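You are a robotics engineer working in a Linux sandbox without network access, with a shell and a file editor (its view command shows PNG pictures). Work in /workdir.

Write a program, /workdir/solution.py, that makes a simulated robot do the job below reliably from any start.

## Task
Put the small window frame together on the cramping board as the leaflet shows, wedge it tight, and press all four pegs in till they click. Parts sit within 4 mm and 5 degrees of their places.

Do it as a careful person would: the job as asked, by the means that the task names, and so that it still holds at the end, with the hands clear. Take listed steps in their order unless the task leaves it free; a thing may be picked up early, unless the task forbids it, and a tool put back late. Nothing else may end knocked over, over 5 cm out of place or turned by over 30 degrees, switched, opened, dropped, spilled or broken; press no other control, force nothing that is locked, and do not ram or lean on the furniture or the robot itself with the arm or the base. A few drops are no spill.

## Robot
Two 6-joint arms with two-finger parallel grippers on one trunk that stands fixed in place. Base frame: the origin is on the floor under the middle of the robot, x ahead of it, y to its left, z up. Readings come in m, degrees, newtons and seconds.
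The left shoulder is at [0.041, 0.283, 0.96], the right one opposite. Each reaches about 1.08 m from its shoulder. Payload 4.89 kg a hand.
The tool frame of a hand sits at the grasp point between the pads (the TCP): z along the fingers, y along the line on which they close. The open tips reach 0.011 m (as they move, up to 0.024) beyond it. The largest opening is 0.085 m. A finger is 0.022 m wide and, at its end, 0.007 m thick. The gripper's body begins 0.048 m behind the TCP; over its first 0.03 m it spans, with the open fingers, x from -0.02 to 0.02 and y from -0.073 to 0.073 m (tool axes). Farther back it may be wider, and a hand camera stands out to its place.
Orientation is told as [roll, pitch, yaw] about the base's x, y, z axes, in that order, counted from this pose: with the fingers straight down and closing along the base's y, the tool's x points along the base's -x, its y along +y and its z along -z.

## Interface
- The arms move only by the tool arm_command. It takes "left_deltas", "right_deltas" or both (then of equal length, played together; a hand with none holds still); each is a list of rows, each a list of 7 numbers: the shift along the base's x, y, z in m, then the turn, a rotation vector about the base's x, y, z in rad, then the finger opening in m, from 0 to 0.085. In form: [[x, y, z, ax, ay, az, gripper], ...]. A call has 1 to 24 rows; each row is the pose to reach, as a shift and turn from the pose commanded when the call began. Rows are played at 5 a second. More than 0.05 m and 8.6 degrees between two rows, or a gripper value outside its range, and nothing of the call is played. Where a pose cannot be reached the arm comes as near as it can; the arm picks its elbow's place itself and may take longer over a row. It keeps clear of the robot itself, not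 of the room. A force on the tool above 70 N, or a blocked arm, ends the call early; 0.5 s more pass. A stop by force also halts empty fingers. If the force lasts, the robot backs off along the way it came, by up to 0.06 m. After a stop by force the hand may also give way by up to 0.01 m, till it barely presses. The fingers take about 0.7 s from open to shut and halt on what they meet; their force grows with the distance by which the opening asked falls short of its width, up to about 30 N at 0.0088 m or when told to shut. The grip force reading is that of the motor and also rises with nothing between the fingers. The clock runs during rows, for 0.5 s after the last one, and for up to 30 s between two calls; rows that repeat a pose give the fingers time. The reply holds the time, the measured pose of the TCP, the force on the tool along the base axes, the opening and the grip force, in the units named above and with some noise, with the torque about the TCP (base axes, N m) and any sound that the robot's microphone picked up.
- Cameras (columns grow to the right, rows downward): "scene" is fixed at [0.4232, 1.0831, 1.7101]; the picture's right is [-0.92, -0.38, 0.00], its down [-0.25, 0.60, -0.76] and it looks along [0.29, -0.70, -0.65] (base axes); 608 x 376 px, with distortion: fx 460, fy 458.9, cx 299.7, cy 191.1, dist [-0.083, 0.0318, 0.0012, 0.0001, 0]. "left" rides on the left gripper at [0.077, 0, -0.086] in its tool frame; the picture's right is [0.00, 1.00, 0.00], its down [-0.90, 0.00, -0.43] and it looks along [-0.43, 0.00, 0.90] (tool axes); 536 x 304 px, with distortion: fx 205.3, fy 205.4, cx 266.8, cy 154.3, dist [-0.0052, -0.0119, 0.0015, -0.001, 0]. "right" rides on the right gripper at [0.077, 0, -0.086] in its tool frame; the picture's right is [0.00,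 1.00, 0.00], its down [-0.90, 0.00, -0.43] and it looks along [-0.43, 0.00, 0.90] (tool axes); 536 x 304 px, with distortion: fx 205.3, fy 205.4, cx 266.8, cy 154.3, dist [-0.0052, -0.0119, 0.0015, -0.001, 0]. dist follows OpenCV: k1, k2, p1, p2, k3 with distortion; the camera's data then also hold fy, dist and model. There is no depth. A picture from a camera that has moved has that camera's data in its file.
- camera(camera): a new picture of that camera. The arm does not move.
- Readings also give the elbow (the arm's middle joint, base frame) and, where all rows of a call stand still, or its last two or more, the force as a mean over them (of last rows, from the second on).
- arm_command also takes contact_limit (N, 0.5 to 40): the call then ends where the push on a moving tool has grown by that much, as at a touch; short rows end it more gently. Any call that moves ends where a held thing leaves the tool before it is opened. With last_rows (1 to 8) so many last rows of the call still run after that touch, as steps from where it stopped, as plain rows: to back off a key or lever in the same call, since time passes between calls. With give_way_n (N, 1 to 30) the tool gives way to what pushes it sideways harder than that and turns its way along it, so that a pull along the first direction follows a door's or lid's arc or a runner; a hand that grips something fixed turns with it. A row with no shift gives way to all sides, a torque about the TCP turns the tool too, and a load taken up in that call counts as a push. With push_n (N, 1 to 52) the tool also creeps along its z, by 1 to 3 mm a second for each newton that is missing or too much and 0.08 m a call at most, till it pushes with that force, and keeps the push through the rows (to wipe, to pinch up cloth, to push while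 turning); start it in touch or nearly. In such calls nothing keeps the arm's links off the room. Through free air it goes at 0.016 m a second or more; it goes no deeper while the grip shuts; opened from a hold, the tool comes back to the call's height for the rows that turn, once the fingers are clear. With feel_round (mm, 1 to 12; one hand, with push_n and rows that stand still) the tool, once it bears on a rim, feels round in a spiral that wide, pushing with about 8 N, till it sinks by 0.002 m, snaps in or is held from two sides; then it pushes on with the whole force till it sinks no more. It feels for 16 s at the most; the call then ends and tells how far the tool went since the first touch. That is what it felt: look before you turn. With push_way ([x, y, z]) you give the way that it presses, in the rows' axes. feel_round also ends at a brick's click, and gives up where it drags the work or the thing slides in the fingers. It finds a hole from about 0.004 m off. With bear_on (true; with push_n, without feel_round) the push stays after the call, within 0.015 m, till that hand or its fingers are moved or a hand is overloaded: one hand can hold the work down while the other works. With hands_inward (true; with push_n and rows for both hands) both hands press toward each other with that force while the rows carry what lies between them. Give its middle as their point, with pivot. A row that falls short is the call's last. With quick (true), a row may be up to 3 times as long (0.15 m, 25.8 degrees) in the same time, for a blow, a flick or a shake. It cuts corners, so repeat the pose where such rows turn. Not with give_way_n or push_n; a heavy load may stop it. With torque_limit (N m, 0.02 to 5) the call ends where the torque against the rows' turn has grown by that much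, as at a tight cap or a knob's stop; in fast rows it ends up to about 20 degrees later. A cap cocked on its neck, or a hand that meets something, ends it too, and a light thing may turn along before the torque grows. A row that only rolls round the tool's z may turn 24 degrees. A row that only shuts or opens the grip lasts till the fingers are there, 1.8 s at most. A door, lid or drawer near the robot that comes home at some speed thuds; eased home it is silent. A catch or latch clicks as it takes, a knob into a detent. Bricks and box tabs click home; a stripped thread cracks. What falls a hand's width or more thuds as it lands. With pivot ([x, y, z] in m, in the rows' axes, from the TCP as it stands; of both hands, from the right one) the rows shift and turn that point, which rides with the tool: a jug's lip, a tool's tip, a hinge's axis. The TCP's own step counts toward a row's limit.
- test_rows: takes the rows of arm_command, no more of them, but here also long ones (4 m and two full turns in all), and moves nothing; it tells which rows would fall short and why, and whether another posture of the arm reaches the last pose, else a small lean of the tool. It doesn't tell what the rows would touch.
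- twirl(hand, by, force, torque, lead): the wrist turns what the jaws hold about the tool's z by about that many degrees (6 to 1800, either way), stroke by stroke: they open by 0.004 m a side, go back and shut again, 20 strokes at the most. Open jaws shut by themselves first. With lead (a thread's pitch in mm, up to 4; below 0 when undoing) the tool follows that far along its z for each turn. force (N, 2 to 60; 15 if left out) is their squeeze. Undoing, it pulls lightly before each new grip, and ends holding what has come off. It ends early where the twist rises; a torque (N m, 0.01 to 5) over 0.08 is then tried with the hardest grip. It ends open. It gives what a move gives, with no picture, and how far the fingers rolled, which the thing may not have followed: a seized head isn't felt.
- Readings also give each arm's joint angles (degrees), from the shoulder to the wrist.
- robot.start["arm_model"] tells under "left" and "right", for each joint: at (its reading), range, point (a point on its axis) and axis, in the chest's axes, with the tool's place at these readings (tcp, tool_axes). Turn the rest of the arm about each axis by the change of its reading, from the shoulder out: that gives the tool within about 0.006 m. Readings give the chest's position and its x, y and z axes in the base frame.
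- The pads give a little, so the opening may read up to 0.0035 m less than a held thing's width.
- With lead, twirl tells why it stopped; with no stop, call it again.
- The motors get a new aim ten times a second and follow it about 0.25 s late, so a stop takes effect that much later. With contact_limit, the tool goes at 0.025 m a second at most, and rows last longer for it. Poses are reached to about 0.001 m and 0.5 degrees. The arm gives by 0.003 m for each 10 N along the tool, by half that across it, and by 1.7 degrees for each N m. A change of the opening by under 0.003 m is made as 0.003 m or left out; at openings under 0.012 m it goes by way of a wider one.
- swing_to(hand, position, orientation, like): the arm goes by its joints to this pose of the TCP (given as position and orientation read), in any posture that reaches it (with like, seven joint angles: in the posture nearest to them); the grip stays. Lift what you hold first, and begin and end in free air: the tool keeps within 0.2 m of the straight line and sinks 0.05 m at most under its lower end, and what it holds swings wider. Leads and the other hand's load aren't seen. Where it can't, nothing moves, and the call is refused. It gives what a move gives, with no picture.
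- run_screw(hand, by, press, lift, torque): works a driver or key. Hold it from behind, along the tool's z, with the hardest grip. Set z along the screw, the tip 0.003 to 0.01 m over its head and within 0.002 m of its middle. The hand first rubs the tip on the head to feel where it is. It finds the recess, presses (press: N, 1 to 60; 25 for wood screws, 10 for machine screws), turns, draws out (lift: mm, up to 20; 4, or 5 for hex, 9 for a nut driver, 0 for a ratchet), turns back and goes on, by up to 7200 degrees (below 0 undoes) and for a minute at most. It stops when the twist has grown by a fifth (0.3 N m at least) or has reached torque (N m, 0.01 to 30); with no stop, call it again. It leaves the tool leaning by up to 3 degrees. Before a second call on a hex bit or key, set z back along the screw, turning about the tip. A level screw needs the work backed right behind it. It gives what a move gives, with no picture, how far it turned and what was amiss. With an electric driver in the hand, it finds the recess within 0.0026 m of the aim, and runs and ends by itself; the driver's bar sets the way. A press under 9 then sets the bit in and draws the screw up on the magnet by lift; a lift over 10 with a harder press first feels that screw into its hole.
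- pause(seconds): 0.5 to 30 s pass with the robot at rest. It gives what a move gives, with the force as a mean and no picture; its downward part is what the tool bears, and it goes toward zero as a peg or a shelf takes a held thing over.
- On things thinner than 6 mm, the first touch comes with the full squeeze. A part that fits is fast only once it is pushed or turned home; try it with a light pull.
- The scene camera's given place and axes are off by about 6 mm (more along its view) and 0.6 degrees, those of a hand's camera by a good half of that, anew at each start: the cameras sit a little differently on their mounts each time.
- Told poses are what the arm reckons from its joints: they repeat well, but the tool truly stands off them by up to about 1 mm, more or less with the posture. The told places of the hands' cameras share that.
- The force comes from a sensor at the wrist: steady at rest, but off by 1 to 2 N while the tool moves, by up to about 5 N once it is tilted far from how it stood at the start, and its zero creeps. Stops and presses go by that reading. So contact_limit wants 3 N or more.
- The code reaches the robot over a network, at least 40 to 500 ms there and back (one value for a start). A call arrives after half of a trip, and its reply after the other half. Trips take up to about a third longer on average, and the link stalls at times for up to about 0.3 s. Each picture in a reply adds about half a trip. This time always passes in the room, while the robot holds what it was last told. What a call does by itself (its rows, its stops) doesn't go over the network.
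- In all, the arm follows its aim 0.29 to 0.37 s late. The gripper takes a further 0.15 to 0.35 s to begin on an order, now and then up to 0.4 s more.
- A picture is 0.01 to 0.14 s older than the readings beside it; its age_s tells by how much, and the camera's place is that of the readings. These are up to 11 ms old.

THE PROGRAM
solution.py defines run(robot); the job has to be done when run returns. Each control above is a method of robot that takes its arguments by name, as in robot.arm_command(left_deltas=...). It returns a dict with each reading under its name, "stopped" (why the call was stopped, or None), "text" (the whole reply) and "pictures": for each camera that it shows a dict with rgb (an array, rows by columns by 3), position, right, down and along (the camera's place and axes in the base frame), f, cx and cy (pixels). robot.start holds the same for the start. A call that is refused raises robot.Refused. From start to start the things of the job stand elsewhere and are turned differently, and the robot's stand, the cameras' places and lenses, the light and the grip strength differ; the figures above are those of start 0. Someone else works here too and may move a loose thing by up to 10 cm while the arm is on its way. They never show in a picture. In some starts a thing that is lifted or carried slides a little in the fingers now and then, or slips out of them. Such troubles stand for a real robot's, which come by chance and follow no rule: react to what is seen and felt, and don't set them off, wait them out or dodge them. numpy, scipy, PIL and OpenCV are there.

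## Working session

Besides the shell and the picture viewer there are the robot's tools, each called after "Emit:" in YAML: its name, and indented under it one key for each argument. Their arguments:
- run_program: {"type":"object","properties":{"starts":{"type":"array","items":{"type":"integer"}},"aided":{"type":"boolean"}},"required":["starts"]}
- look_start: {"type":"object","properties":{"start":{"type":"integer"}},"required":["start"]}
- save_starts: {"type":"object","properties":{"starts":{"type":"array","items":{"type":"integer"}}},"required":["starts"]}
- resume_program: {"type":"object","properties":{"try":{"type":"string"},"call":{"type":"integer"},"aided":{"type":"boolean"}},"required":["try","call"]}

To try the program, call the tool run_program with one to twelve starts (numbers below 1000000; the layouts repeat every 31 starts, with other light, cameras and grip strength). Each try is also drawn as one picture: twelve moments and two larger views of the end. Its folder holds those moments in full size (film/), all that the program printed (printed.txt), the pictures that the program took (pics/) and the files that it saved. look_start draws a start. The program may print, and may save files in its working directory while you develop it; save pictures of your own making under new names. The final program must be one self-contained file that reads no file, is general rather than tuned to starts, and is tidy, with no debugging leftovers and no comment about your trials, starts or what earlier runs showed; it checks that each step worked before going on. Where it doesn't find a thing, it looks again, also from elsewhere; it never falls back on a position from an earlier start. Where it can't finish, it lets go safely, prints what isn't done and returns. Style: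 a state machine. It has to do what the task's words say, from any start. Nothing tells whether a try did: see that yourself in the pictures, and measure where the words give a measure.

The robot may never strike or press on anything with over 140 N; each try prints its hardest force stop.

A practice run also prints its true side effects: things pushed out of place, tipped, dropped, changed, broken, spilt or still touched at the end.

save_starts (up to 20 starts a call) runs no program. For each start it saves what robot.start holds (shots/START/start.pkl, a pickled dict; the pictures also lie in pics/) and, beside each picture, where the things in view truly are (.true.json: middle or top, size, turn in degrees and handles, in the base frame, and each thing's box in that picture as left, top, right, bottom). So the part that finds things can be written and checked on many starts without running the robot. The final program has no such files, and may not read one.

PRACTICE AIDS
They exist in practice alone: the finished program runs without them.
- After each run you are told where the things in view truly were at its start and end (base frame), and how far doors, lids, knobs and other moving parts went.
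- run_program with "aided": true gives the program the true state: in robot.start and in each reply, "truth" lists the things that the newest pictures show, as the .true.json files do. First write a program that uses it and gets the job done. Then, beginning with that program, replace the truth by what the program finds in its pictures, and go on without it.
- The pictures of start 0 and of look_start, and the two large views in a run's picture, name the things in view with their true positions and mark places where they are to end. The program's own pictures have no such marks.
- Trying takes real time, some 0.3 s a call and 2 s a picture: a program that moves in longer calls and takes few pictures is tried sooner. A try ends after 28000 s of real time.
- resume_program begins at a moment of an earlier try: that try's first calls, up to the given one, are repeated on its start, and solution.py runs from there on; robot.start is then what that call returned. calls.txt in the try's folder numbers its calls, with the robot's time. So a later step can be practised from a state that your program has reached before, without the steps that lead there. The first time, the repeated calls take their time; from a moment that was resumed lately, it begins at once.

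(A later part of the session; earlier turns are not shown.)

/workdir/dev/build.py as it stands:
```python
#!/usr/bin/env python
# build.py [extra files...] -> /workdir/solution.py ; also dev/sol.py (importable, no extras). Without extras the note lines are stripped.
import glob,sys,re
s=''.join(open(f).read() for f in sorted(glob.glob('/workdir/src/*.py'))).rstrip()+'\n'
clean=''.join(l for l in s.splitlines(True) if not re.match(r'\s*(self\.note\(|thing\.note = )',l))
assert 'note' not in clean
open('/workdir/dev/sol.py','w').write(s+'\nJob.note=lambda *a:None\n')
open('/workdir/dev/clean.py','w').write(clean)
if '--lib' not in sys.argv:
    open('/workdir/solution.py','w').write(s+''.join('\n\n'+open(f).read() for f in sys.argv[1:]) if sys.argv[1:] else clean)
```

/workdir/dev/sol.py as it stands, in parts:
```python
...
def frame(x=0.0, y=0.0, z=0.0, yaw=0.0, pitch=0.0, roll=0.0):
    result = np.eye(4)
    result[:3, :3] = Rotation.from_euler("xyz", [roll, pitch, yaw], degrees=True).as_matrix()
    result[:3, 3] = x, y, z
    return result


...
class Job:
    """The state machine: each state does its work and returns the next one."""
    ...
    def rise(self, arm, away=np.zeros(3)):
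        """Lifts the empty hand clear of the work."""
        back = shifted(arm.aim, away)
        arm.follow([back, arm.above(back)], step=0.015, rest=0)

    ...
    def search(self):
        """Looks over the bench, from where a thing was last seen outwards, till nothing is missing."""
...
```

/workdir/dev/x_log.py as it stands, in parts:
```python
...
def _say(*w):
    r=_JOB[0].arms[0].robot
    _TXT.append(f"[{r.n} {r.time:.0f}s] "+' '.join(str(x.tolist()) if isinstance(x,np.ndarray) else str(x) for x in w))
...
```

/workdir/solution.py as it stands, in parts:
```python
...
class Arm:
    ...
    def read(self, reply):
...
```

```bash
cd /workdir && cat > dev/x_j.py <<'EOF'
def _exp2(self):
    sc=self.scene
    for s in self.steps[:6]: s.done=True; s.tries=1
    for t in sc.things[-7:-3]: t.pose=frame(x=-.001,y=-.0075)@t.pose
    sc.things[-1].pose=frame(x=-.003,y=-.012)@sc.things[-1].pose
    for t in (sc.things[-6],sc.things[-5]): sc.things.remove(t); _say('removed',t.shape.name)
    self.rise(self.arm)
    r=self.search(); _say([(t.shape.name,np.round(t.middle,3).tolist()) for t in sc.things])
    return self.finish
Job.experiment=_exp2
EOF
python dev/build.py dev/x_log.py dev/x_state129.py dev/x_j.py && echo ok
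```

```text
ok
```

Emit:
resume_program:
  try: "032_start129"
  call: 238

```text
start 129: the program ran to its end; ended at 588 s after 26 calls; force stops 1, the hardest at 70 N; side effects: none; picture: runs/038_start129/film.png
truly, at the start (base frame, m): frame stile middle [0.814, 0.151, 0.755], turned 175.0 degrees; frame rail middle [0.764, -0.298, 0.755], turned 10.0 degrees; cramp wedge middle [0.749, 0.367, 0.752], turned -29.0 degrees; frame stile middle [0.796, 0.235, 0.755], turned -179.0 degrees; frame rail middle [0.783, -0.435, 0.755], turned -7.0 degrees; cramp wedge middle [0.887, 0.332, 0.752], turned 81.0 degrees; round dog middle [0.834, -0.517, 0.77], turned -60.0 degrees; frame peg middle [0.966, -0.331, 0.773], turned -8.0 degrees; frame peg middle [0.96, -0.375, 0.773], turned -8.0 degrees; frame peg middle [0.954, -0.419, 0.773], turned -8.0 degrees; frame peg middle [0.947, -0.462, 0.773], turned -8.0 degrees; power switch middle [0.394, -0.77, 0.875], turned to 90.0 degrees (shut 0.0, open 90.0)
truly, at the end (base frame, m): frame stile middle [0.907, -0.088, 0.777], turned 90.0 degrees; frame rail middle [0.832, -0.183, 0.777], turned 0.0 degrees; cramp wedge middle [0.725, -0.017, 0.774], turned -94.0 degrees; frame stile middle [0.755, -0.087, 0.777], turned -90.0 degrees; frame rail middle [0.83, 0.008, 0.777], turned 0.0 degrees; cramp wedge middle [0.887, 0.332, 0.752], turned 81.0 degrees; round dog middle [0.706, 0.005, 0.772], turned -12.0 degrees; round dog middle [0.705, -0.165, 0.772], turned -88.0 degrees; baluster middle [0.738, 0.63, 0.829], turned -90.0 degrees; drilled block middle [0.738, 0.63, 0.752], turned -90.0 degrees
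truly, parts that move: power switch turns from 0 (shut) to 90 (open) degrees: 90 at the start, 90 to 90 on the way, 90 at the end
Not done: left wedge, right wedge, far left peg, far right peg, near left peg, near right peg
```

```bash
cd /workdir && cut -c1-600 runs/038_start129/trace.txt | head -30
```

```text
[0 479s] removed rail
[0 479s] removed rail
[1 480s] search None pic 0
[12 511s]   found rail [0.832, -0.183, 0.777] [-1.0, -0.0, -0.0] 0.88 pic 4
[24 580s]   found rail [0.829, 0.007, 0.777] [-1.0, -0.0, 0.0] 0.94 pic 10
[24 580s] [('leaflet', [1.031, 0.039, 0.746]), ('peg block', [0.979, -0.402, 0.752]), ('peg', [0.952, -0.42, 0.772]), ('peg', [0.958, -0.376, 0.773]), ('peg', [0.946, -0.464, 0.772]), ('peg', [0.965, -0.333, 0.772]), ('wedge', [0.886, 0.332, 0.752]), ('stile', [0.906, -0.088, 0.777]), ('stile', [0.754, -0.088, 0.777]), ('dog', [0.705, 0.005, 0.772]), ('dog', [0.704, -0.165, 0.772]), ('wedge', [0.724, -0.017, 0.774]), ('rail', [0.83, -0.183, 0.777]), ('rail', [0.829, 0.007, 0.777])]
[24 580s] finish None pic 11
[26 588s] end [('far stile', [-1.0, -7.5, -0.0]), ('left rail', [-3.4, -7.4, -0.0]), ('right rail', [-2.2, -7.8, -0.0]), ('near stile', [-2.6, -7.5, -0.0]), ('left dog', [-0.0, 0.0, -0.0]), ('right dog', [0.0, 0.0, -0.0]), ('left wedge', [-3.0, -22.0, -0.0])] cpu 63
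```

```bash
cd /workdir && python dev/build.py && awk 'length>120' solution.py | head; python -m pyflakes solution.py 2>&1 | head; python -c "import ast;ast.parse(open('solution.py').read())" && cp solution.py dev/final_039.py && wc -l solution.py
```

```text
python3.13: No module named pyflakes
1975 solution.py
```

Emit:
run_program:
  starts: [132,133,134,135,136,137,138,139,140,141,142,143]

```text
start 132: the program ran to its end; ended at 817 s after 407 calls; force stops 0; side effects: none; picture: runs/039_start132/film.png
truly, at the start (base frame, m): frame stile middle [0.784, 0.259, 0.755], turned -170.0 degrees; frame rail middle [0.701, -0.212, 0.755], turned 14.0 degrees; cramp wedge middle [0.694, 0.472, 0.752], turned -27.0 degrees; frame stile middle [0.876, 0.367, 0.755], turned 178.0 degrees; frame rail middle [0.697, -0.37, 0.755], turned 72.0 degrees; cramp wedge middle [0.846, 0.498, 0.752], turned 130.0 degrees; round dog middle [1.006, -0.298, 0.77], turned -84.0 degrees; round dog middle [1.051, -0.411, 0.77], turned -38.0 degrees; frame peg middle [0.842, -0.223, 0.773], turned 14.0 degrees; frame peg middle [0.853, -0.266, 0.773], turned 14.0 degrees; frame peg middle [0.864, -0.308, 0.773], turned 14.0 degrees; frame peg middle [0.875, -0.351, 0.773], turned 14.0 degrees; peg block middle [0.882, -0.281, 0.752], turned -76.0 degrees
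truly, at the end (base frame, m): frame stile middle [0.758, 0.02, 0.777], turned -90.0 degrees; frame rail middle [0.833, 0.115, 0.777], turned 0.0 degrees; cramp wedge middle [0.728, 0.107, 0.774], turned -95.0 degrees; frame stile middle [0.908, 0.02, 0.777], turned 90.0 degrees; frame rail middle [0.833, -0.075, 0.777], turned 0.0 degrees; cramp wedge middle [0.728, -0.062, 0.774], turned -95.0 degrees; round dog middle [0.705, 0.105, 0.772], turned -48.0 degrees; round dog middle [0.705, -0.065, 0.772], turned -12.0 degrees; frame peg middle [0.903, 0.115, 0.791], turned 36.0 degrees; power switch middle [0.394, -0.67, 0.875], turned to 90.0 degrees (shut 0.0, open 90.0); planer plug middle [0.433, -0.61, 0.62], turned -90.0 degrees
truly, parts that move: power switch turns from 0 (shut) to 90 (open) degrees: 90 at the start, 90 to 90 on the way, 90 at the end
The frame is together, wedged and pegged.

start 133: the program ran to its end; ended at 1071 s after 481 calls; force stops 0; side effects: none; picture: runs/039_start133/film.png
truly, at the start (base frame, m): frame stile middle [0.872, 0.278, 0.755], turned -179.0 degrees; frame rail middle [0.72, -0.152, 0.755], turned 8.0 degrees; cramp wedge middle [0.716, 0.584, 0.752], turned -178.0 degrees; frame stile middle [0.887, 0.439, 0.755], turned 172.0 degrees; frame rail middle [0.74, -0.283, 0.755], turned -132.0 degrees; cramp wedge middle [0.951, 0.59, 0.752], turned -30.0 degrees; round dog middle [0.984, -0.231, 0.77], turned -119.0 degrees; round dog middle [0.793, -0.417, 0.77], turned -158.0 degrees; frame peg middle [0.889, -0.174, 0.773], turned 0.0 degrees; frame peg middle [0.889, -0.218, 0.773], turned 0.0 degrees; frame peg middle [0.889, -0.262, 0.773], turned 0.0 degrees; frame peg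 middle [0.889, -0.306, 0.773], turned 0.0 degrees
truly, at the end (base frame, m): frame stile middle [0.758, 0.071, 0.777], turned -90.0 degrees; frame rail middle [0.833, -0.024, 0.777], turned 0.0 degrees; cramp wedge middle [0.728, 0.158, 0.774], turned -95.0 degrees; frame stile middle [0.908, 0.07, 0.777], turned 90.0 degrees; frame rail middle [0.833, 0.166, 0.777], turned 180.0 degrees; cramp wedge middle [0.728, -0.012, 0.774], turned -95.0 degrees; round dog middle [0.705, -0.015, 0.772], turned -80.0 degrees; round dog middle [0.705, 0.155, 0.772], turned -50.0 degrees; frame peg middle [0.903, 0.165, 0.791], turned 21.0 degrees; frame peg middle [0.763, -0.024, 0.791], turned 23.0 degrees; frame peg middle [0.903, -0.025, 0.791], turned 16.0 degrees; frame peg middle [0.763, 0.166, 0.791], turned 34.0 degrees; power switch middle [0.394, -0.62, 0.875], turned to 90.0 degrees (shut 0.0, open 90.0); planer plug middle [0.433, -0.56, 0.62], turned -90.0 degrees
truly, parts that move: power switch turns from 0 (shut) to 90 (open) degrees: 90 at the start, 90 to 90 on the way, 90 at the end
near stile: the grip on the stile is not right
right dog: the dog slipped from the fingers
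right wedge: the wedge slipped from the fingers
The frame is together, wedged and pegged.

start 134: the program ran to its end; ended at 937 s after 432 calls; force stops 0; side effects: none; picture: runs/039_start134/film.png
truly, at the start (base frame, m): frame stile middle [0.763, 0.218, 0.755], turned -17.0 degrees; frame rail middle [0.733, -0.285, 0.755], turned -4.0 degrees; cramp wedge middle [0.702, 0.433, 0.752], turned 30.0 degrees; frame stile middle [0.914, 0.338, 0.755], turned -3.0 degrees; frame rail middle [0.758, -0.42, 0.755], turned -150.0 degrees; cramp wedge middle [0.966, 0.456, 0.752], turned -37.0 degrees; round dog middle [0.826, -0.223, 0.77], turned -64.0 degrees; round dog middle [1.095, -0.352, 0.77], turned 12.0 degrees; frame peg middle [0.893, -0.311, 0.773], turned 6.0 degrees; frame peg middle [0.898, -0.355, 0.773], turned 6.0 degrees; frame peg middle [0.903, -0.399, 0.773], turned 6.0 degrees; frame peg middle [0.907, -0.442, 0.773], turned 6.0 degrees; peg block middle [0.924, -0.374, 0.752], turned -84.0 degrees; baluster middle [0.738, 0.68, 0.829], turned -90.0 degrees
truly, at the end (base frame, m): frame stile middle [0.758, -0.03, 0.777], turned -90.0 degrees; frame rail middle [0.833, 0.065, 0.777], turned 0.0 degrees; cramp wedge middle [0.728, 0.058, 0.774], turned -95.0 degrees; frame stile middle [0.908, -0.03, 0.777], turned 90.0 degrees; frame rail middle [0.833, -0.125, 0.777], turned -180.0 degrees; cramp wedge middle [0.728, -0.113, 0.774], turned -95.0 degrees; round dog middle [0.705, 0.055, 0.772], turned -49.0 degrees; round dog middle [0.705, -0.115, 0.772], turned 23.0 degrees; frame peg middle [0.903, 0.065, 0.791], turned 41.0 degrees; frame peg middle [0.903, -0.125, 0.791], turned 16.0 degrees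; frame peg middle [0.763, 0.065, 0.791], turned 37.0 degrees; frame peg middle [0.762, -0.125, 0.791], turned 35.0 degrees; baluster middle [0.738, 0.68, 0.829], turned -90.0 degrees; planer plug middle [0.433, -0.66, 0.62], turned -90.0 degrees
left wedge: the wedge slipped from the fingers
The frame is together, wedged and pegged.

start 135: the program ran to its end; ended at 907 s after 408 calls; force stops 0; side effects: none; picture: runs/039_start135/film.png
truly, at the start (base frame, m): frame stile middle [0.783, 0.302, 0.755], turned -167.0 degrees; frame rail middle [0.726, -0.173, 0.755], turned -16.0 degrees; cramp wedge middle [0.753, 0.606, 0.752], turned -143.0 degrees; frame stile middle [0.885, 0.453, 0.755], turned 3.0 degrees; frame rail middle [0.715, -0.286, 0.755], turned -12.0 degrees; cramp wedge middle [0.882, 0.558, 0.752], turned -43.0 degrees; round dog middle [0.972, -0.057, 0.77], turned 83.0 degrees; round dog middle [0.95, -0.36, 0.77], turned 70.0 degrees; frame peg middle [0.917, -0.144, 0.773], turned -5.0 degrees; frame peg middle [0.913, -0.188, 0.773], turned -5.0 degrees; frame peg middle [0.91, -0.231, 0.773], turned -5.0 degrees; frame peg middle [0.906, -0.275, 0.773], turned -5.0 degrees; power switch middle [0.394, -0.62, 0.875], turned to 90.0 degrees (shut 0.0, open 90.0); baluster middle [0.738, 0.78, 0.829], turned -90.0 degrees
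truly, at the end (base frame, m): frame stile middle [0.908, 0.07, 0.777], turned 90.0 degrees; frame rail middle [0.833, -0.024, 0.777], turned 0.0 degrees; cramp wedge middle [0.728, 0.158, 0.774], turned -95.0 degrees; frame stile middle [0.758, 0.072, 0.777], turned -90.0 degrees; frame rail middle [0.833, 0.166, 0.777], turned 0.0 degrees; cramp wedge middle [0.728, -0.013, 0.774], turned -95.0 degrees; round dog middle [0.705, -0.015, 0.772], turned 101.0 degrees; round dog middle [0.705, 0.155, 0.772], turned 106.0 degrees; frame peg middle [0.903, 0.165, 0.791], turned 19.0 degrees; frame peg middle [0.903, -0.025, 0.791], turned 10.0 degrees; frame peg middle [0.763, 0.167, 0.791], turned 22.0 degrees; power switch middle [0.394, -0.62, 0.875], turned to 90.0 degrees (shut 0.0, open 90.0); planer plug middle [0.433, -0.56, 0.62], turned -90.0 degrees
truly, parts that move: power switch turns from 0 (shut) to 90 (open) degrees: 90 at the start, 90 to 90 on the way, 90 at the end
The frame is together, wedged and pegged.

start 136: the program ran to its end; ended at 898 s after 428 calls; force stops 0; side effects: none; picture: runs/039_start136/film.png
truly, at the start (base frame, m): frame stile middle [0.847, 0.148, 0.755], turned 169.0 degrees; frame rail middle [0.75, -0.347, 0.755], turned -2.0 degrees; cramp wedge middle [0.658, 0.333, 0.752], turned -104.0 degrees; frame stile middle [0.781, 0.238, 0.755], turned -178.0 degrees; frame rail middle [0.776, -0.499, 0.755], turned 56.0 degrees; cramp wedge middle [0.768, 0.36, 0.752], turned -115.0 degrees; round dog middle [0.977, -0.297, 0.77], turned 82.0 degrees; round dog middle [1.002, -0.449, 0.77], turned -163.0 degrees; frame peg middle [0.884, -0.301, 0.773], turned 1.0 degrees; frame peg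 middle [0.885, -0.345, 0.773], turned 1.0 degrees; frame peg middle [0.886, -0.389, 0.773], turned 1.0 degrees; frame peg middle [0.887, -0.433, 0.773], turned 1.0 degrees; peg block middle [0.91, -0.367, 0.752], turned -89.0 degrees
truly, at the end (base frame, m): frame stile middle [0.758, -0.08, 0.777], turned -90.0 degrees; frame rail middle [0.833, 0.015, 0.777], turned 0.0 degrees; cramp wedge middle [0.728, 0.007, 0.774], turned -95.0 degrees; frame stile middle [0.908, -0.08, 0.777], turned 90.0 degrees; frame rail middle [0.833, -0.175, 0.777], turned 0.0 degrees; cramp wedge middle [0.728, -0.162, 0.774], turned -95.0 degrees; round dog middle [0.705, 0.005, 0.772], turned 103.0 degrees; round dog middle [0.705, -0.165, 0.772], turned -145.0 degrees; frame peg middle [0.903, -0.175, 0.791], turned 25.0 degrees; frame peg middle [0.903, 0.015, 0.791], turned 40.0 degrees; frame peg middle [0.763, 0.015, 0.791], turned 28.0 degrees; frame peg middle [0.763, -0.175, 0.791], turned 20.0 degrees; baluster middle [0.738, 0.63, 0.829], turned -90.0 degrees; power switch middle [0.394, -0.77, 0.875], turned to 90.0 degrees (shut 0.0, open 90.0); drilled block middle [0.738, 0.63, 0.752], turned -90.0 degrees
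truly, parts that move: power switch turns from 0 (shut) to 90 (open) degrees: 90 at the start, 90 to 90 on the way, 90 at the end
The frame is together, wedged and pegged.

start 137: the program ran to its end; ended at 1051 s after 459 calls; force stops 0; side effects: none; picture: runs/039_start137/film.png
truly, at the start (base frame, m): frame stile middle [0.862, 0.13, 0.755], turned 176.0 degrees; frame rail middle [0.793, -0.424, 0.755], turned 0.0 degrees; cramp wedge middle [0.76, 0.298, 0.752], turned -130.0 degrees; frame stile middle [0.826, 0.196, 0.755], turned -179.0 degrees; frame rail middle [0.759, -0.565, 0.755], turned 7.0 degrees; cramp wedge middle [1.039, 0.263, 0.752], turned -68.0 degrees; round dog middle [0.919, -0.599, 0.77], turned -90.0 degrees; round dog middle [1.073, -0.418, 0.77], turned -117.0 degrees; frame peg middle [0.937, -0.337, 0.773], turned 0.0 degrees; frame peg middle [0.936, -0.381, 0.773], turned 0.0 degrees; frame peg middle [0.936, -0.425, 0.773], turned 0.0 degrees; frame peg middle [0.936, -0.469, 0.773], turned 0.0 degrees; peg block middle [0.96, -0.403, 0.752], turned -90.0 degrees
truly, at the end (base frame, m): frame stile middle [0.958, -0.13, 0.777], turned 90.0 degrees; frame rail middle [0.883, -0.035, 0.777], turned 0.0 degrees; cramp wedge middle [0.778, -0.043, 0.774], turned -94.0 degrees; frame stile middle [0.808, -0.131, 0.777], turned -90.0 degrees; frame rail middle [0.883, -0.225, 0.777], turned 0.0 degrees; cramp wedge middle [0.778, -0.213, 0.774], turned -95.0 degrees; round dog middle [0.755, -0.045, 0.772], turned -50.0 degrees; round dog middle [0.755, -0.215, 0.772], turned -116.0 degrees; frame peg middle [0.813, -0.036, 0.791], turned 32.0 degrees; frame peg middle [0.813, -0.226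, 0.791], turned 16.0 degrees; baluster middle [0.788, 0.58, 0.829], turned -90.0 degrees
truly, parts that move: power switch turns from 0 (shut) to 90 (open) degrees: 90 at the start, 90 to 90 on the way, 90 at the end
right rail: the rail slipped from the fingers
The frame is together, wedged and pegged.

start 138: the program ran to its end; ended at 920 s after 465 calls; force stops 0; side effects: none; picture: runs/039_start138/film.png
truly, at the start (base frame, m): frame stile middle [0.883, 0.308, 0.755], turned -170.0 degrees; frame rail middle [0.748, -0.153, 0.755], turned -1.0 degrees; cramp wedge middle [0.728, 0.565, 0.752], turned 156.0 degrees; frame stile middle [0.874, 0.404, 0.755], turned -178.0 degrees; frame rail middle [0.777, -0.32, 0.755], turned -123.0 degrees; cramp wedge middle [0.89, 0.491, 0.752], turned 147.0 degrees; round dog middle [0.663, -0.347, 0.77], turned -29.0 degrees; round dog middle [1.092, -0.227, 0.77], turned 104.0 degrees; frame peg middle [0.886, -0.184, 0.773], turned -2.0 degrees; frame peg middle [0.885, -0.228, 0.773], turned -2.0 degrees; frame peg middle [0.883, -0.272, 0.773], turned -2.0 degrees; frame peg middle [0.881, -0.316, 0.773], turned -2.0 degrees
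truly, at the end (base frame, m): frame stile middle [0.758, 0.071, 0.777], turned -90.0 degrees; frame rail middle [0.833, -0.024, 0.777], turned 0.0 degrees; cramp wedge middle [0.728, 0.157, 0.774], turned -95.0 degrees; frame stile middle [0.908, 0.07, 0.777], turned 90.0 degrees; frame rail middle [0.833, 0.165, 0.777], turned 180.0 degrees; cramp wedge middle [0.727, -0.013, 0.774], turned -95.0 degrees; round dog middle [0.705, 0.155, 0.772], turned 22.0 degrees; round dog middle [0.705, -0.015, 0.772], turned 125.0 degrees; frame peg middle [0.903, 0.165, 0.791], turned 126.0 degrees; frame peg middle [0.903, -0.025, 0.791], turned 5.0 degrees; frame peg middle [0.763, -0.024, 0.791], turned 9.0 degrees; frame peg middle [0.763, 0.166, 0.791], turned 42.0 degrees; power switch middle [0.394, -0.62, 0.875], turned to 90.0 degrees (shut 0.0, open 90.0); planer plug middle [0.433, -0.56, 0.62], turned -90.0 degrees
truly, parts that move: power switch turns from 0 (shut) to 90 (open) degrees: 90 at the start, 90 to 90 on the way, 90 at the end
right dog: the dog slipped from the fingers
far left peg: the peg slipped from the fingers
The frame is together, wedged and pegged.

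start 139: the program ran to its end; ended at 945 s after 456 calls; force stops 0; side effects: none; picture: runs/039_start139/film.png
truly, at the start (base frame, m): frame stile middle [0.914, 0.254, 0.755], turned -177.0 degrees; frame rail middle [0.74, -0.199, 0.755], turned 7.0 degrees; cramp wedge middle [0.68, 0.229, 0.752], turned 163.0 degrees; frame stile middle [0.773, 0.469, 0.755], turned -68.0 degrees; frame rail middle [0.814, -0.344, 0.755], turned 91.0 degrees; cramp wedge middle [0.932, 0.374, 0.752], turned 120.0 degrees; round dog middle [0.917, -0.448, 0.77], turned -98.0 degrees; round dog middle [1.038, -0.317, 0.77], turned 63.0 degrees; frame peg middle [0.889, -0.224, 0.773], turned 0.0 degrees; frame peg middle [0.889, -0.268, 0.773], turned 0.0 degrees; frame peg middle [0.889, -0.312, 0.773], turned 0.0 degrees; frame peg middle [0.889, -0.356, 0.773], turned 0.0 degrees; peg block middle [0.913, -0.29, 0.752], turned -90.0 degrees
truly, at the end (base frame, m): frame stile middle [0.908, 0.02, 0.777], turned 90.0 degrees; frame rail middle [0.833, -0.075, 0.777], turned 0.0 degrees; cramp wedge middle [0.728, 0.107, 0.774], turned -95.0 degrees; frame stile middle [0.758, 0.02, 0.777], turned -90.0 degrees; frame rail middle [0.833, 0.115, 0.777], turned 180.0 degrees; cramp wedge middle [0.728, -0.063, 0.774], turned -95.0 degrees; round dog middle [0.705, 0.105, 0.772], turned 83.0 degrees; round dog middle [0.705, -0.065, 0.772], turned 88.0 degrees; frame peg middle [0.903, -0.075, 0.791], turned 23.0 degrees; frame peg middle [0.763, -0.075, 0.791], turned 25.0 degrees; frame peg middle [0.903, 0.115, 0.791], turned 18.0 degrees; frame peg middle [0.763, 0.115, 0.791], turned 39.0 degrees; power switch middle [0.394, -0.67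, 0.875], turned to 90.0 degrees (shut 0.0, open 90.0); planer plug middle [0.433, -0.61, 0.62], turned -90.0 degrees
truly, parts that move: power switch turns from 0 (shut) to 90 (open) degrees: 90 at the start, 90 to 90 on the way, 90 at the end
The frame is together, wedged and pegged.

start 140: the program ran to its end; ended at 900 s after 426 calls; force stops 0; side effects: none; picture: runs/039_start140/film.png
truly, at the start (base frame, m): frame stile middle [0.846, 0.211, 0.755], turned 171.0 degrees; frame rail middle [0.712, -0.233, 0.755], turned 0.0 degrees; cramp wedge middle [0.827, 0.471, 0.752], turned -57.0 degrees; frame stile middle [0.82, 0.316, 0.755], turned 176.0 degrees; frame rail middle [0.804, -0.494, 0.755], turned -11.0 degrees; cramp wedge middle [1.019, 0.398, 0.752], turned 27.0 degrees; round dog middle [0.986, -0.367, 0.77], turned -164.0 degrees; round dog middle [0.98, -0.288, 0.752], turned -81.0 degrees; frame peg middle [0.846, -0.267, 0.773], turned 10.0 degrees; frame peg middle [0.853, -0.31, 0.773], turned 10.0 degrees; frame peg middle [0.861, -0.353, 0.773], turned 10.0 degrees; frame peg middle [0.868, -0.397, 0.773], turned 10.0 degrees; peg block middle [0.881, -0.328, 0.752], turned -80.0 degrees
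truly, at the end (base frame, m): frame stile middle [0.908, -0.03, 0.777], turned 90.0 degrees; frame rail middle [0.833, -0.125, 0.777], turned 0.0 degrees; cramp wedge middle [0.728, 0.057, 0.774], turned -95.0 degrees; frame stile middle [0.758, -0.029, 0.777], turned -90.0 degrees; frame rail middle [0.833, 0.065, 0.777], turned 0.0 degrees; cramp wedge middle [0.728, -0.113, 0.774], turned -95.0 degrees; round dog middle [0.705, 0.055, 0.772], turned -139.0 degrees; round dog middle [0.705, -0.115, 0.772], turned -18.0 degrees; frame peg middle [0.903, -0.125, 0.791], turned 17.0 degrees; frame peg middle [0.763, -0.124, 0.791], turned 27.0 degrees; frame peg middle [0.763, 0.066, 0.791], turned 42.0 degrees; frame peg middle [0.903, 0.065, 0.791], turned 61.0 degrees; planer plug middle [0.433, -0.66, 0.62], turned -90.0 degrees
The frame is together, wedged and pegged.

start 141: the program ran to its end; ended at 1233 s after 525 calls; force stops 0; side effects: none; picture: runs/039_start141/film.png
truly, at the start (base frame, m): frame stile middle [0.862, 0.256, 0.755], turned -7.0 degrees; frame rail middle [0.797, -0.225, 0.755], turned 1.0 degrees; cramp wedge middle [0.962, 0.508, 0.752], turned 85.0 degrees; frame stile middle [0.912, 0.382, 0.755], turned 179.0 degrees; frame rail middle [0.777, -0.35, 0.755], turned -22.0 degrees; cramp wedge middle [0.837, 0.516, 0.752], turned 36.0 degrees; round dog middle [0.965, -0.428, 0.77], turned 117.0 degrees; round dog middle [1.045, -0.41, 0.77], turned -101.0 degrees; frame peg middle [0.932, -0.212, 0.773], turned 0.0 degrees; frame peg middle [0.932, -0.256, 0.773], turned 0.0 degrees; frame peg middle [0.932, -0.3, 0.773], turned 0.0 degrees; frame peg middle [0.933, -0.344, 0.773], turned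 0.0 degrees; peg block middle [0.956, -0.278, 0.752], turned -90.0 degrees; power switch middle [0.444, -0.67, 0.875], turned to 90.0 degrees (shut 0.0, open 90.0)
truly, at the end (base frame, m): frame stile middle [0.808, 0.019, 0.777], turned -90.0 degrees; frame rail middle [0.883, -0.076, 0.777], turned 0.0 degrees; cramp wedge middle [0.777, -0.063, 0.774], turned -95.0 degrees; frame stile middle [0.958, 0.02, 0.777], turned 90.0 degrees; frame rail middle [0.883, 0.114, 0.777], turned 0.0 degrees; cramp wedge middle [0.778, 0.108, 0.774], turned -95.0 degrees; round dog middle [0.755, -0.065, 0.772], turned 158.0 degrees; round dog middle [0.755, 0.105, 0.772], turned -71.0 degrees; frame peg middle [0.813, 0.114, 0.791], turned 14.0 degrees; frame peg middle [0.953, 0.115, 0.791], turned 27.0 degrees; frame peg middle [0.953, -0.075, 0.791], turned 18.0 degrees; power switch middle [0.444, -0.67, 0.875], turned to 90.0 degrees (shut 0.0, open 90.0); planer plug middle [0.483, -0.61, 0.62], turned -90.0 degrees
truly, parts that move: power switch turns from 0 (shut) to 90 (open) degrees: 90 at the start, 90 to 90 on the way, 90 at the end
left rail: the rail slipped from the fingers
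left dog: the dog slipped from the fingers
left wedge: the wedge slipped from the fingers
near left peg: the peg slipped from the fingers
The frame is together, wedged and pegged.

start 142: the program ran to its end; ended at 851 s after 437 calls; force stops 0; side effects: none; picture: runs/039_start142/film.png
truly, at the start (base frame, m): frame stile middle [0.793, 0.189, 0.755], turned -179.0 degrees; frame rail middle [0.717, -0.292, 0.755], turned 13.0 degrees; cramp wedge middle [0.905, 0.435, 0.752], turned -1.0 degrees; frame stile middle [0.892, 0.277, 0.755], turned 1.0 degrees; frame rail middle [0.739, -0.405, 0.755], turned 15.0 degrees; cramp wedge middle [0.735, 0.413, 0.752], turned -12.0 degrees; round dog middle [0.868, -0.253, 0.752], turned 7.0 degrees; round dog middle [0.997, -0.384, 0.77], turned -178.0 degrees; frame peg middle [0.881, -0.324, 0.773], turned 1.0 degrees; frame peg middle [0.882, -0.368, 0.773], turned 1.0 degrees; frame peg middle [0.883, -0.412, 0.773], turned 1.0 degrees; frame peg middle [0.885, -0.456, 0.773], turned 1.0 degrees
truly, at the end (base frame, m): frame stile middle [0.758, -0.029, 0.777], turned -90.0 degrees; frame rail middle [0.833, 0.066, 0.777], turned 0.0 degrees; cramp wedge middle [0.728, -0.113, 0.774], turned -95.0 degrees; frame stile middle [0.908, -0.03, 0.777], turned 90.0 degrees; frame rail middle [0.833, -0.124, 0.777], turned 0.0 degrees; cramp wedge middle [0.728, 0.057, 0.774], turned -95.0 degrees; round dog middle [0.705, -0.115, 0.772], turned 96.0 degrees; round dog middle [0.705, 0.055, 0.772], turned -139.0 degrees; frame peg middle [0.763, -0.124, 0.791], turned 8.0 degrees; frame peg middle [0.903, 0.065, 0.791], turned 41.0 degrees; frame peg middle [0.763, 0.066,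 0.791], turned 33.0 degrees; frame peg middle [0.903, -0.125, 0.791], turned 28.0 degrees; baluster middle [0.738, 0.68, 0.829], turned -90.0 degrees; planer plug middle [0.433, -0.66, 0.62], turned -90.0 degrees
left wedge: the grip on the wedge is not right
The frame is together, wedged and pegged.

start 143: the program ran to its end; ended at 821 s after 405 calls; force stops 0; side effects: none; picture: runs/039_start143/film.png
truly, at the start (base frame, m): frame stile middle [0.857, 0.139, 0.755], turned 178.0 degrees; frame rail middle [0.732, -0.301, 0.755], turned -174.0 degrees; cramp wedge middle [0.827, 0.332, 0.752], turned -70.0 degrees; frame stile middle [0.882, 0.222, 0.755], turned -177.0 degrees; frame rail middle [0.766, -0.468, 0.755], turned 84.0 degrees; cramp wedge middle [0.703, 0.318, 0.752], turned -91.0 degrees; round dog middle [0.706, -0.438, 0.77], turned -172.0 degrees; round dog middle [0.833, -0.458, 0.77], turned 176.0 degrees; frame peg middle [0.932, -0.343, 0.773], turned -16.0 degrees; frame peg middle [0.919, -0.385, 0.773], turned -16.0 degrees; frame peg middle [0.907, -0.427, 0.773], turned -16.0 degrees; frame peg middle [0.894, -0.469, 0.773], turned -16.0 degrees; peg block middle [0.936, -0.413, 0.752], turned -106.0 degrees
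truly, at the end (base frame, m): frame stile middle [0.758, -0.078, 0.777], turned -90.0 degrees; frame rail middle [0.833, -0.174, 0.777], turned 180.0 degrees; cramp wedge middle [0.728, 0.007, 0.774], turned -95.0 degrees; frame stile middle [0.908, -0.08, 0.777], turned 90.0 degrees; frame rail middle [0.833, 0.016, 0.777], turned 0.0 degrees; cramp wedge middle [0.728, -0.162, 0.774], turned -95.0 degrees; round dog middle [0.705, 0.005, 0.772], turned -118.0 degrees; round dog middle [0.705, -0.165, 0.772], turned -159.0 degrees; frame peg middle [0.903, 0.015, 0.791], turned 9.0 degrees; frame peg middle [0.763, -0.173, 0.791], turned -13.0 degrees; frame peg middle [0.763, 0.017, 0.791], turned 10.0 degrees; frame peg middle [0.903, -0.175, 0.791], turned 12.0 degrees; baluster middle [0.738, 0.63, 0.829], turned -90.0 degrees; drilled block middle [0.738, 0.63, 0.752], turned -90.0 degrees
The frame is together, wedged and pegged.
```

```bash
cd /workdir && cmp solution.py dev/final_039.py && echo same && cat > dev/last.py <<'EOF'
import sys,glob,os,cv2,numpy as np
rows=[]
for run in sys.argv[1:]:
    p=[p for p in sorted(glob.glob(f'/workdir/runs/{run}/pics/*.png'),key=lambda p:int(os.path.basename(p).split('_')[0])) if 'scene' not in os.path.basename(p)][-2:]
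    ims=[cv2.resize(cv2.imread(q)[:230,100:440],None,fx=2,fy=2,interpolation=cv2.INTER_CUBIC) for q in p]
    for im,q in zip(ims,p): cv2.putText(im,run+' '+os.path.basename(q),(4,18),0,.6,(0,255,255),2)
    rows.append(np.hstack(ims))
cv2.imwrite('/workdir/v/last.png',np.vstack(rows))
EOF
python dev/last.py 039_start132 039_start135 039_start137 039_start141
```

```text
same
```

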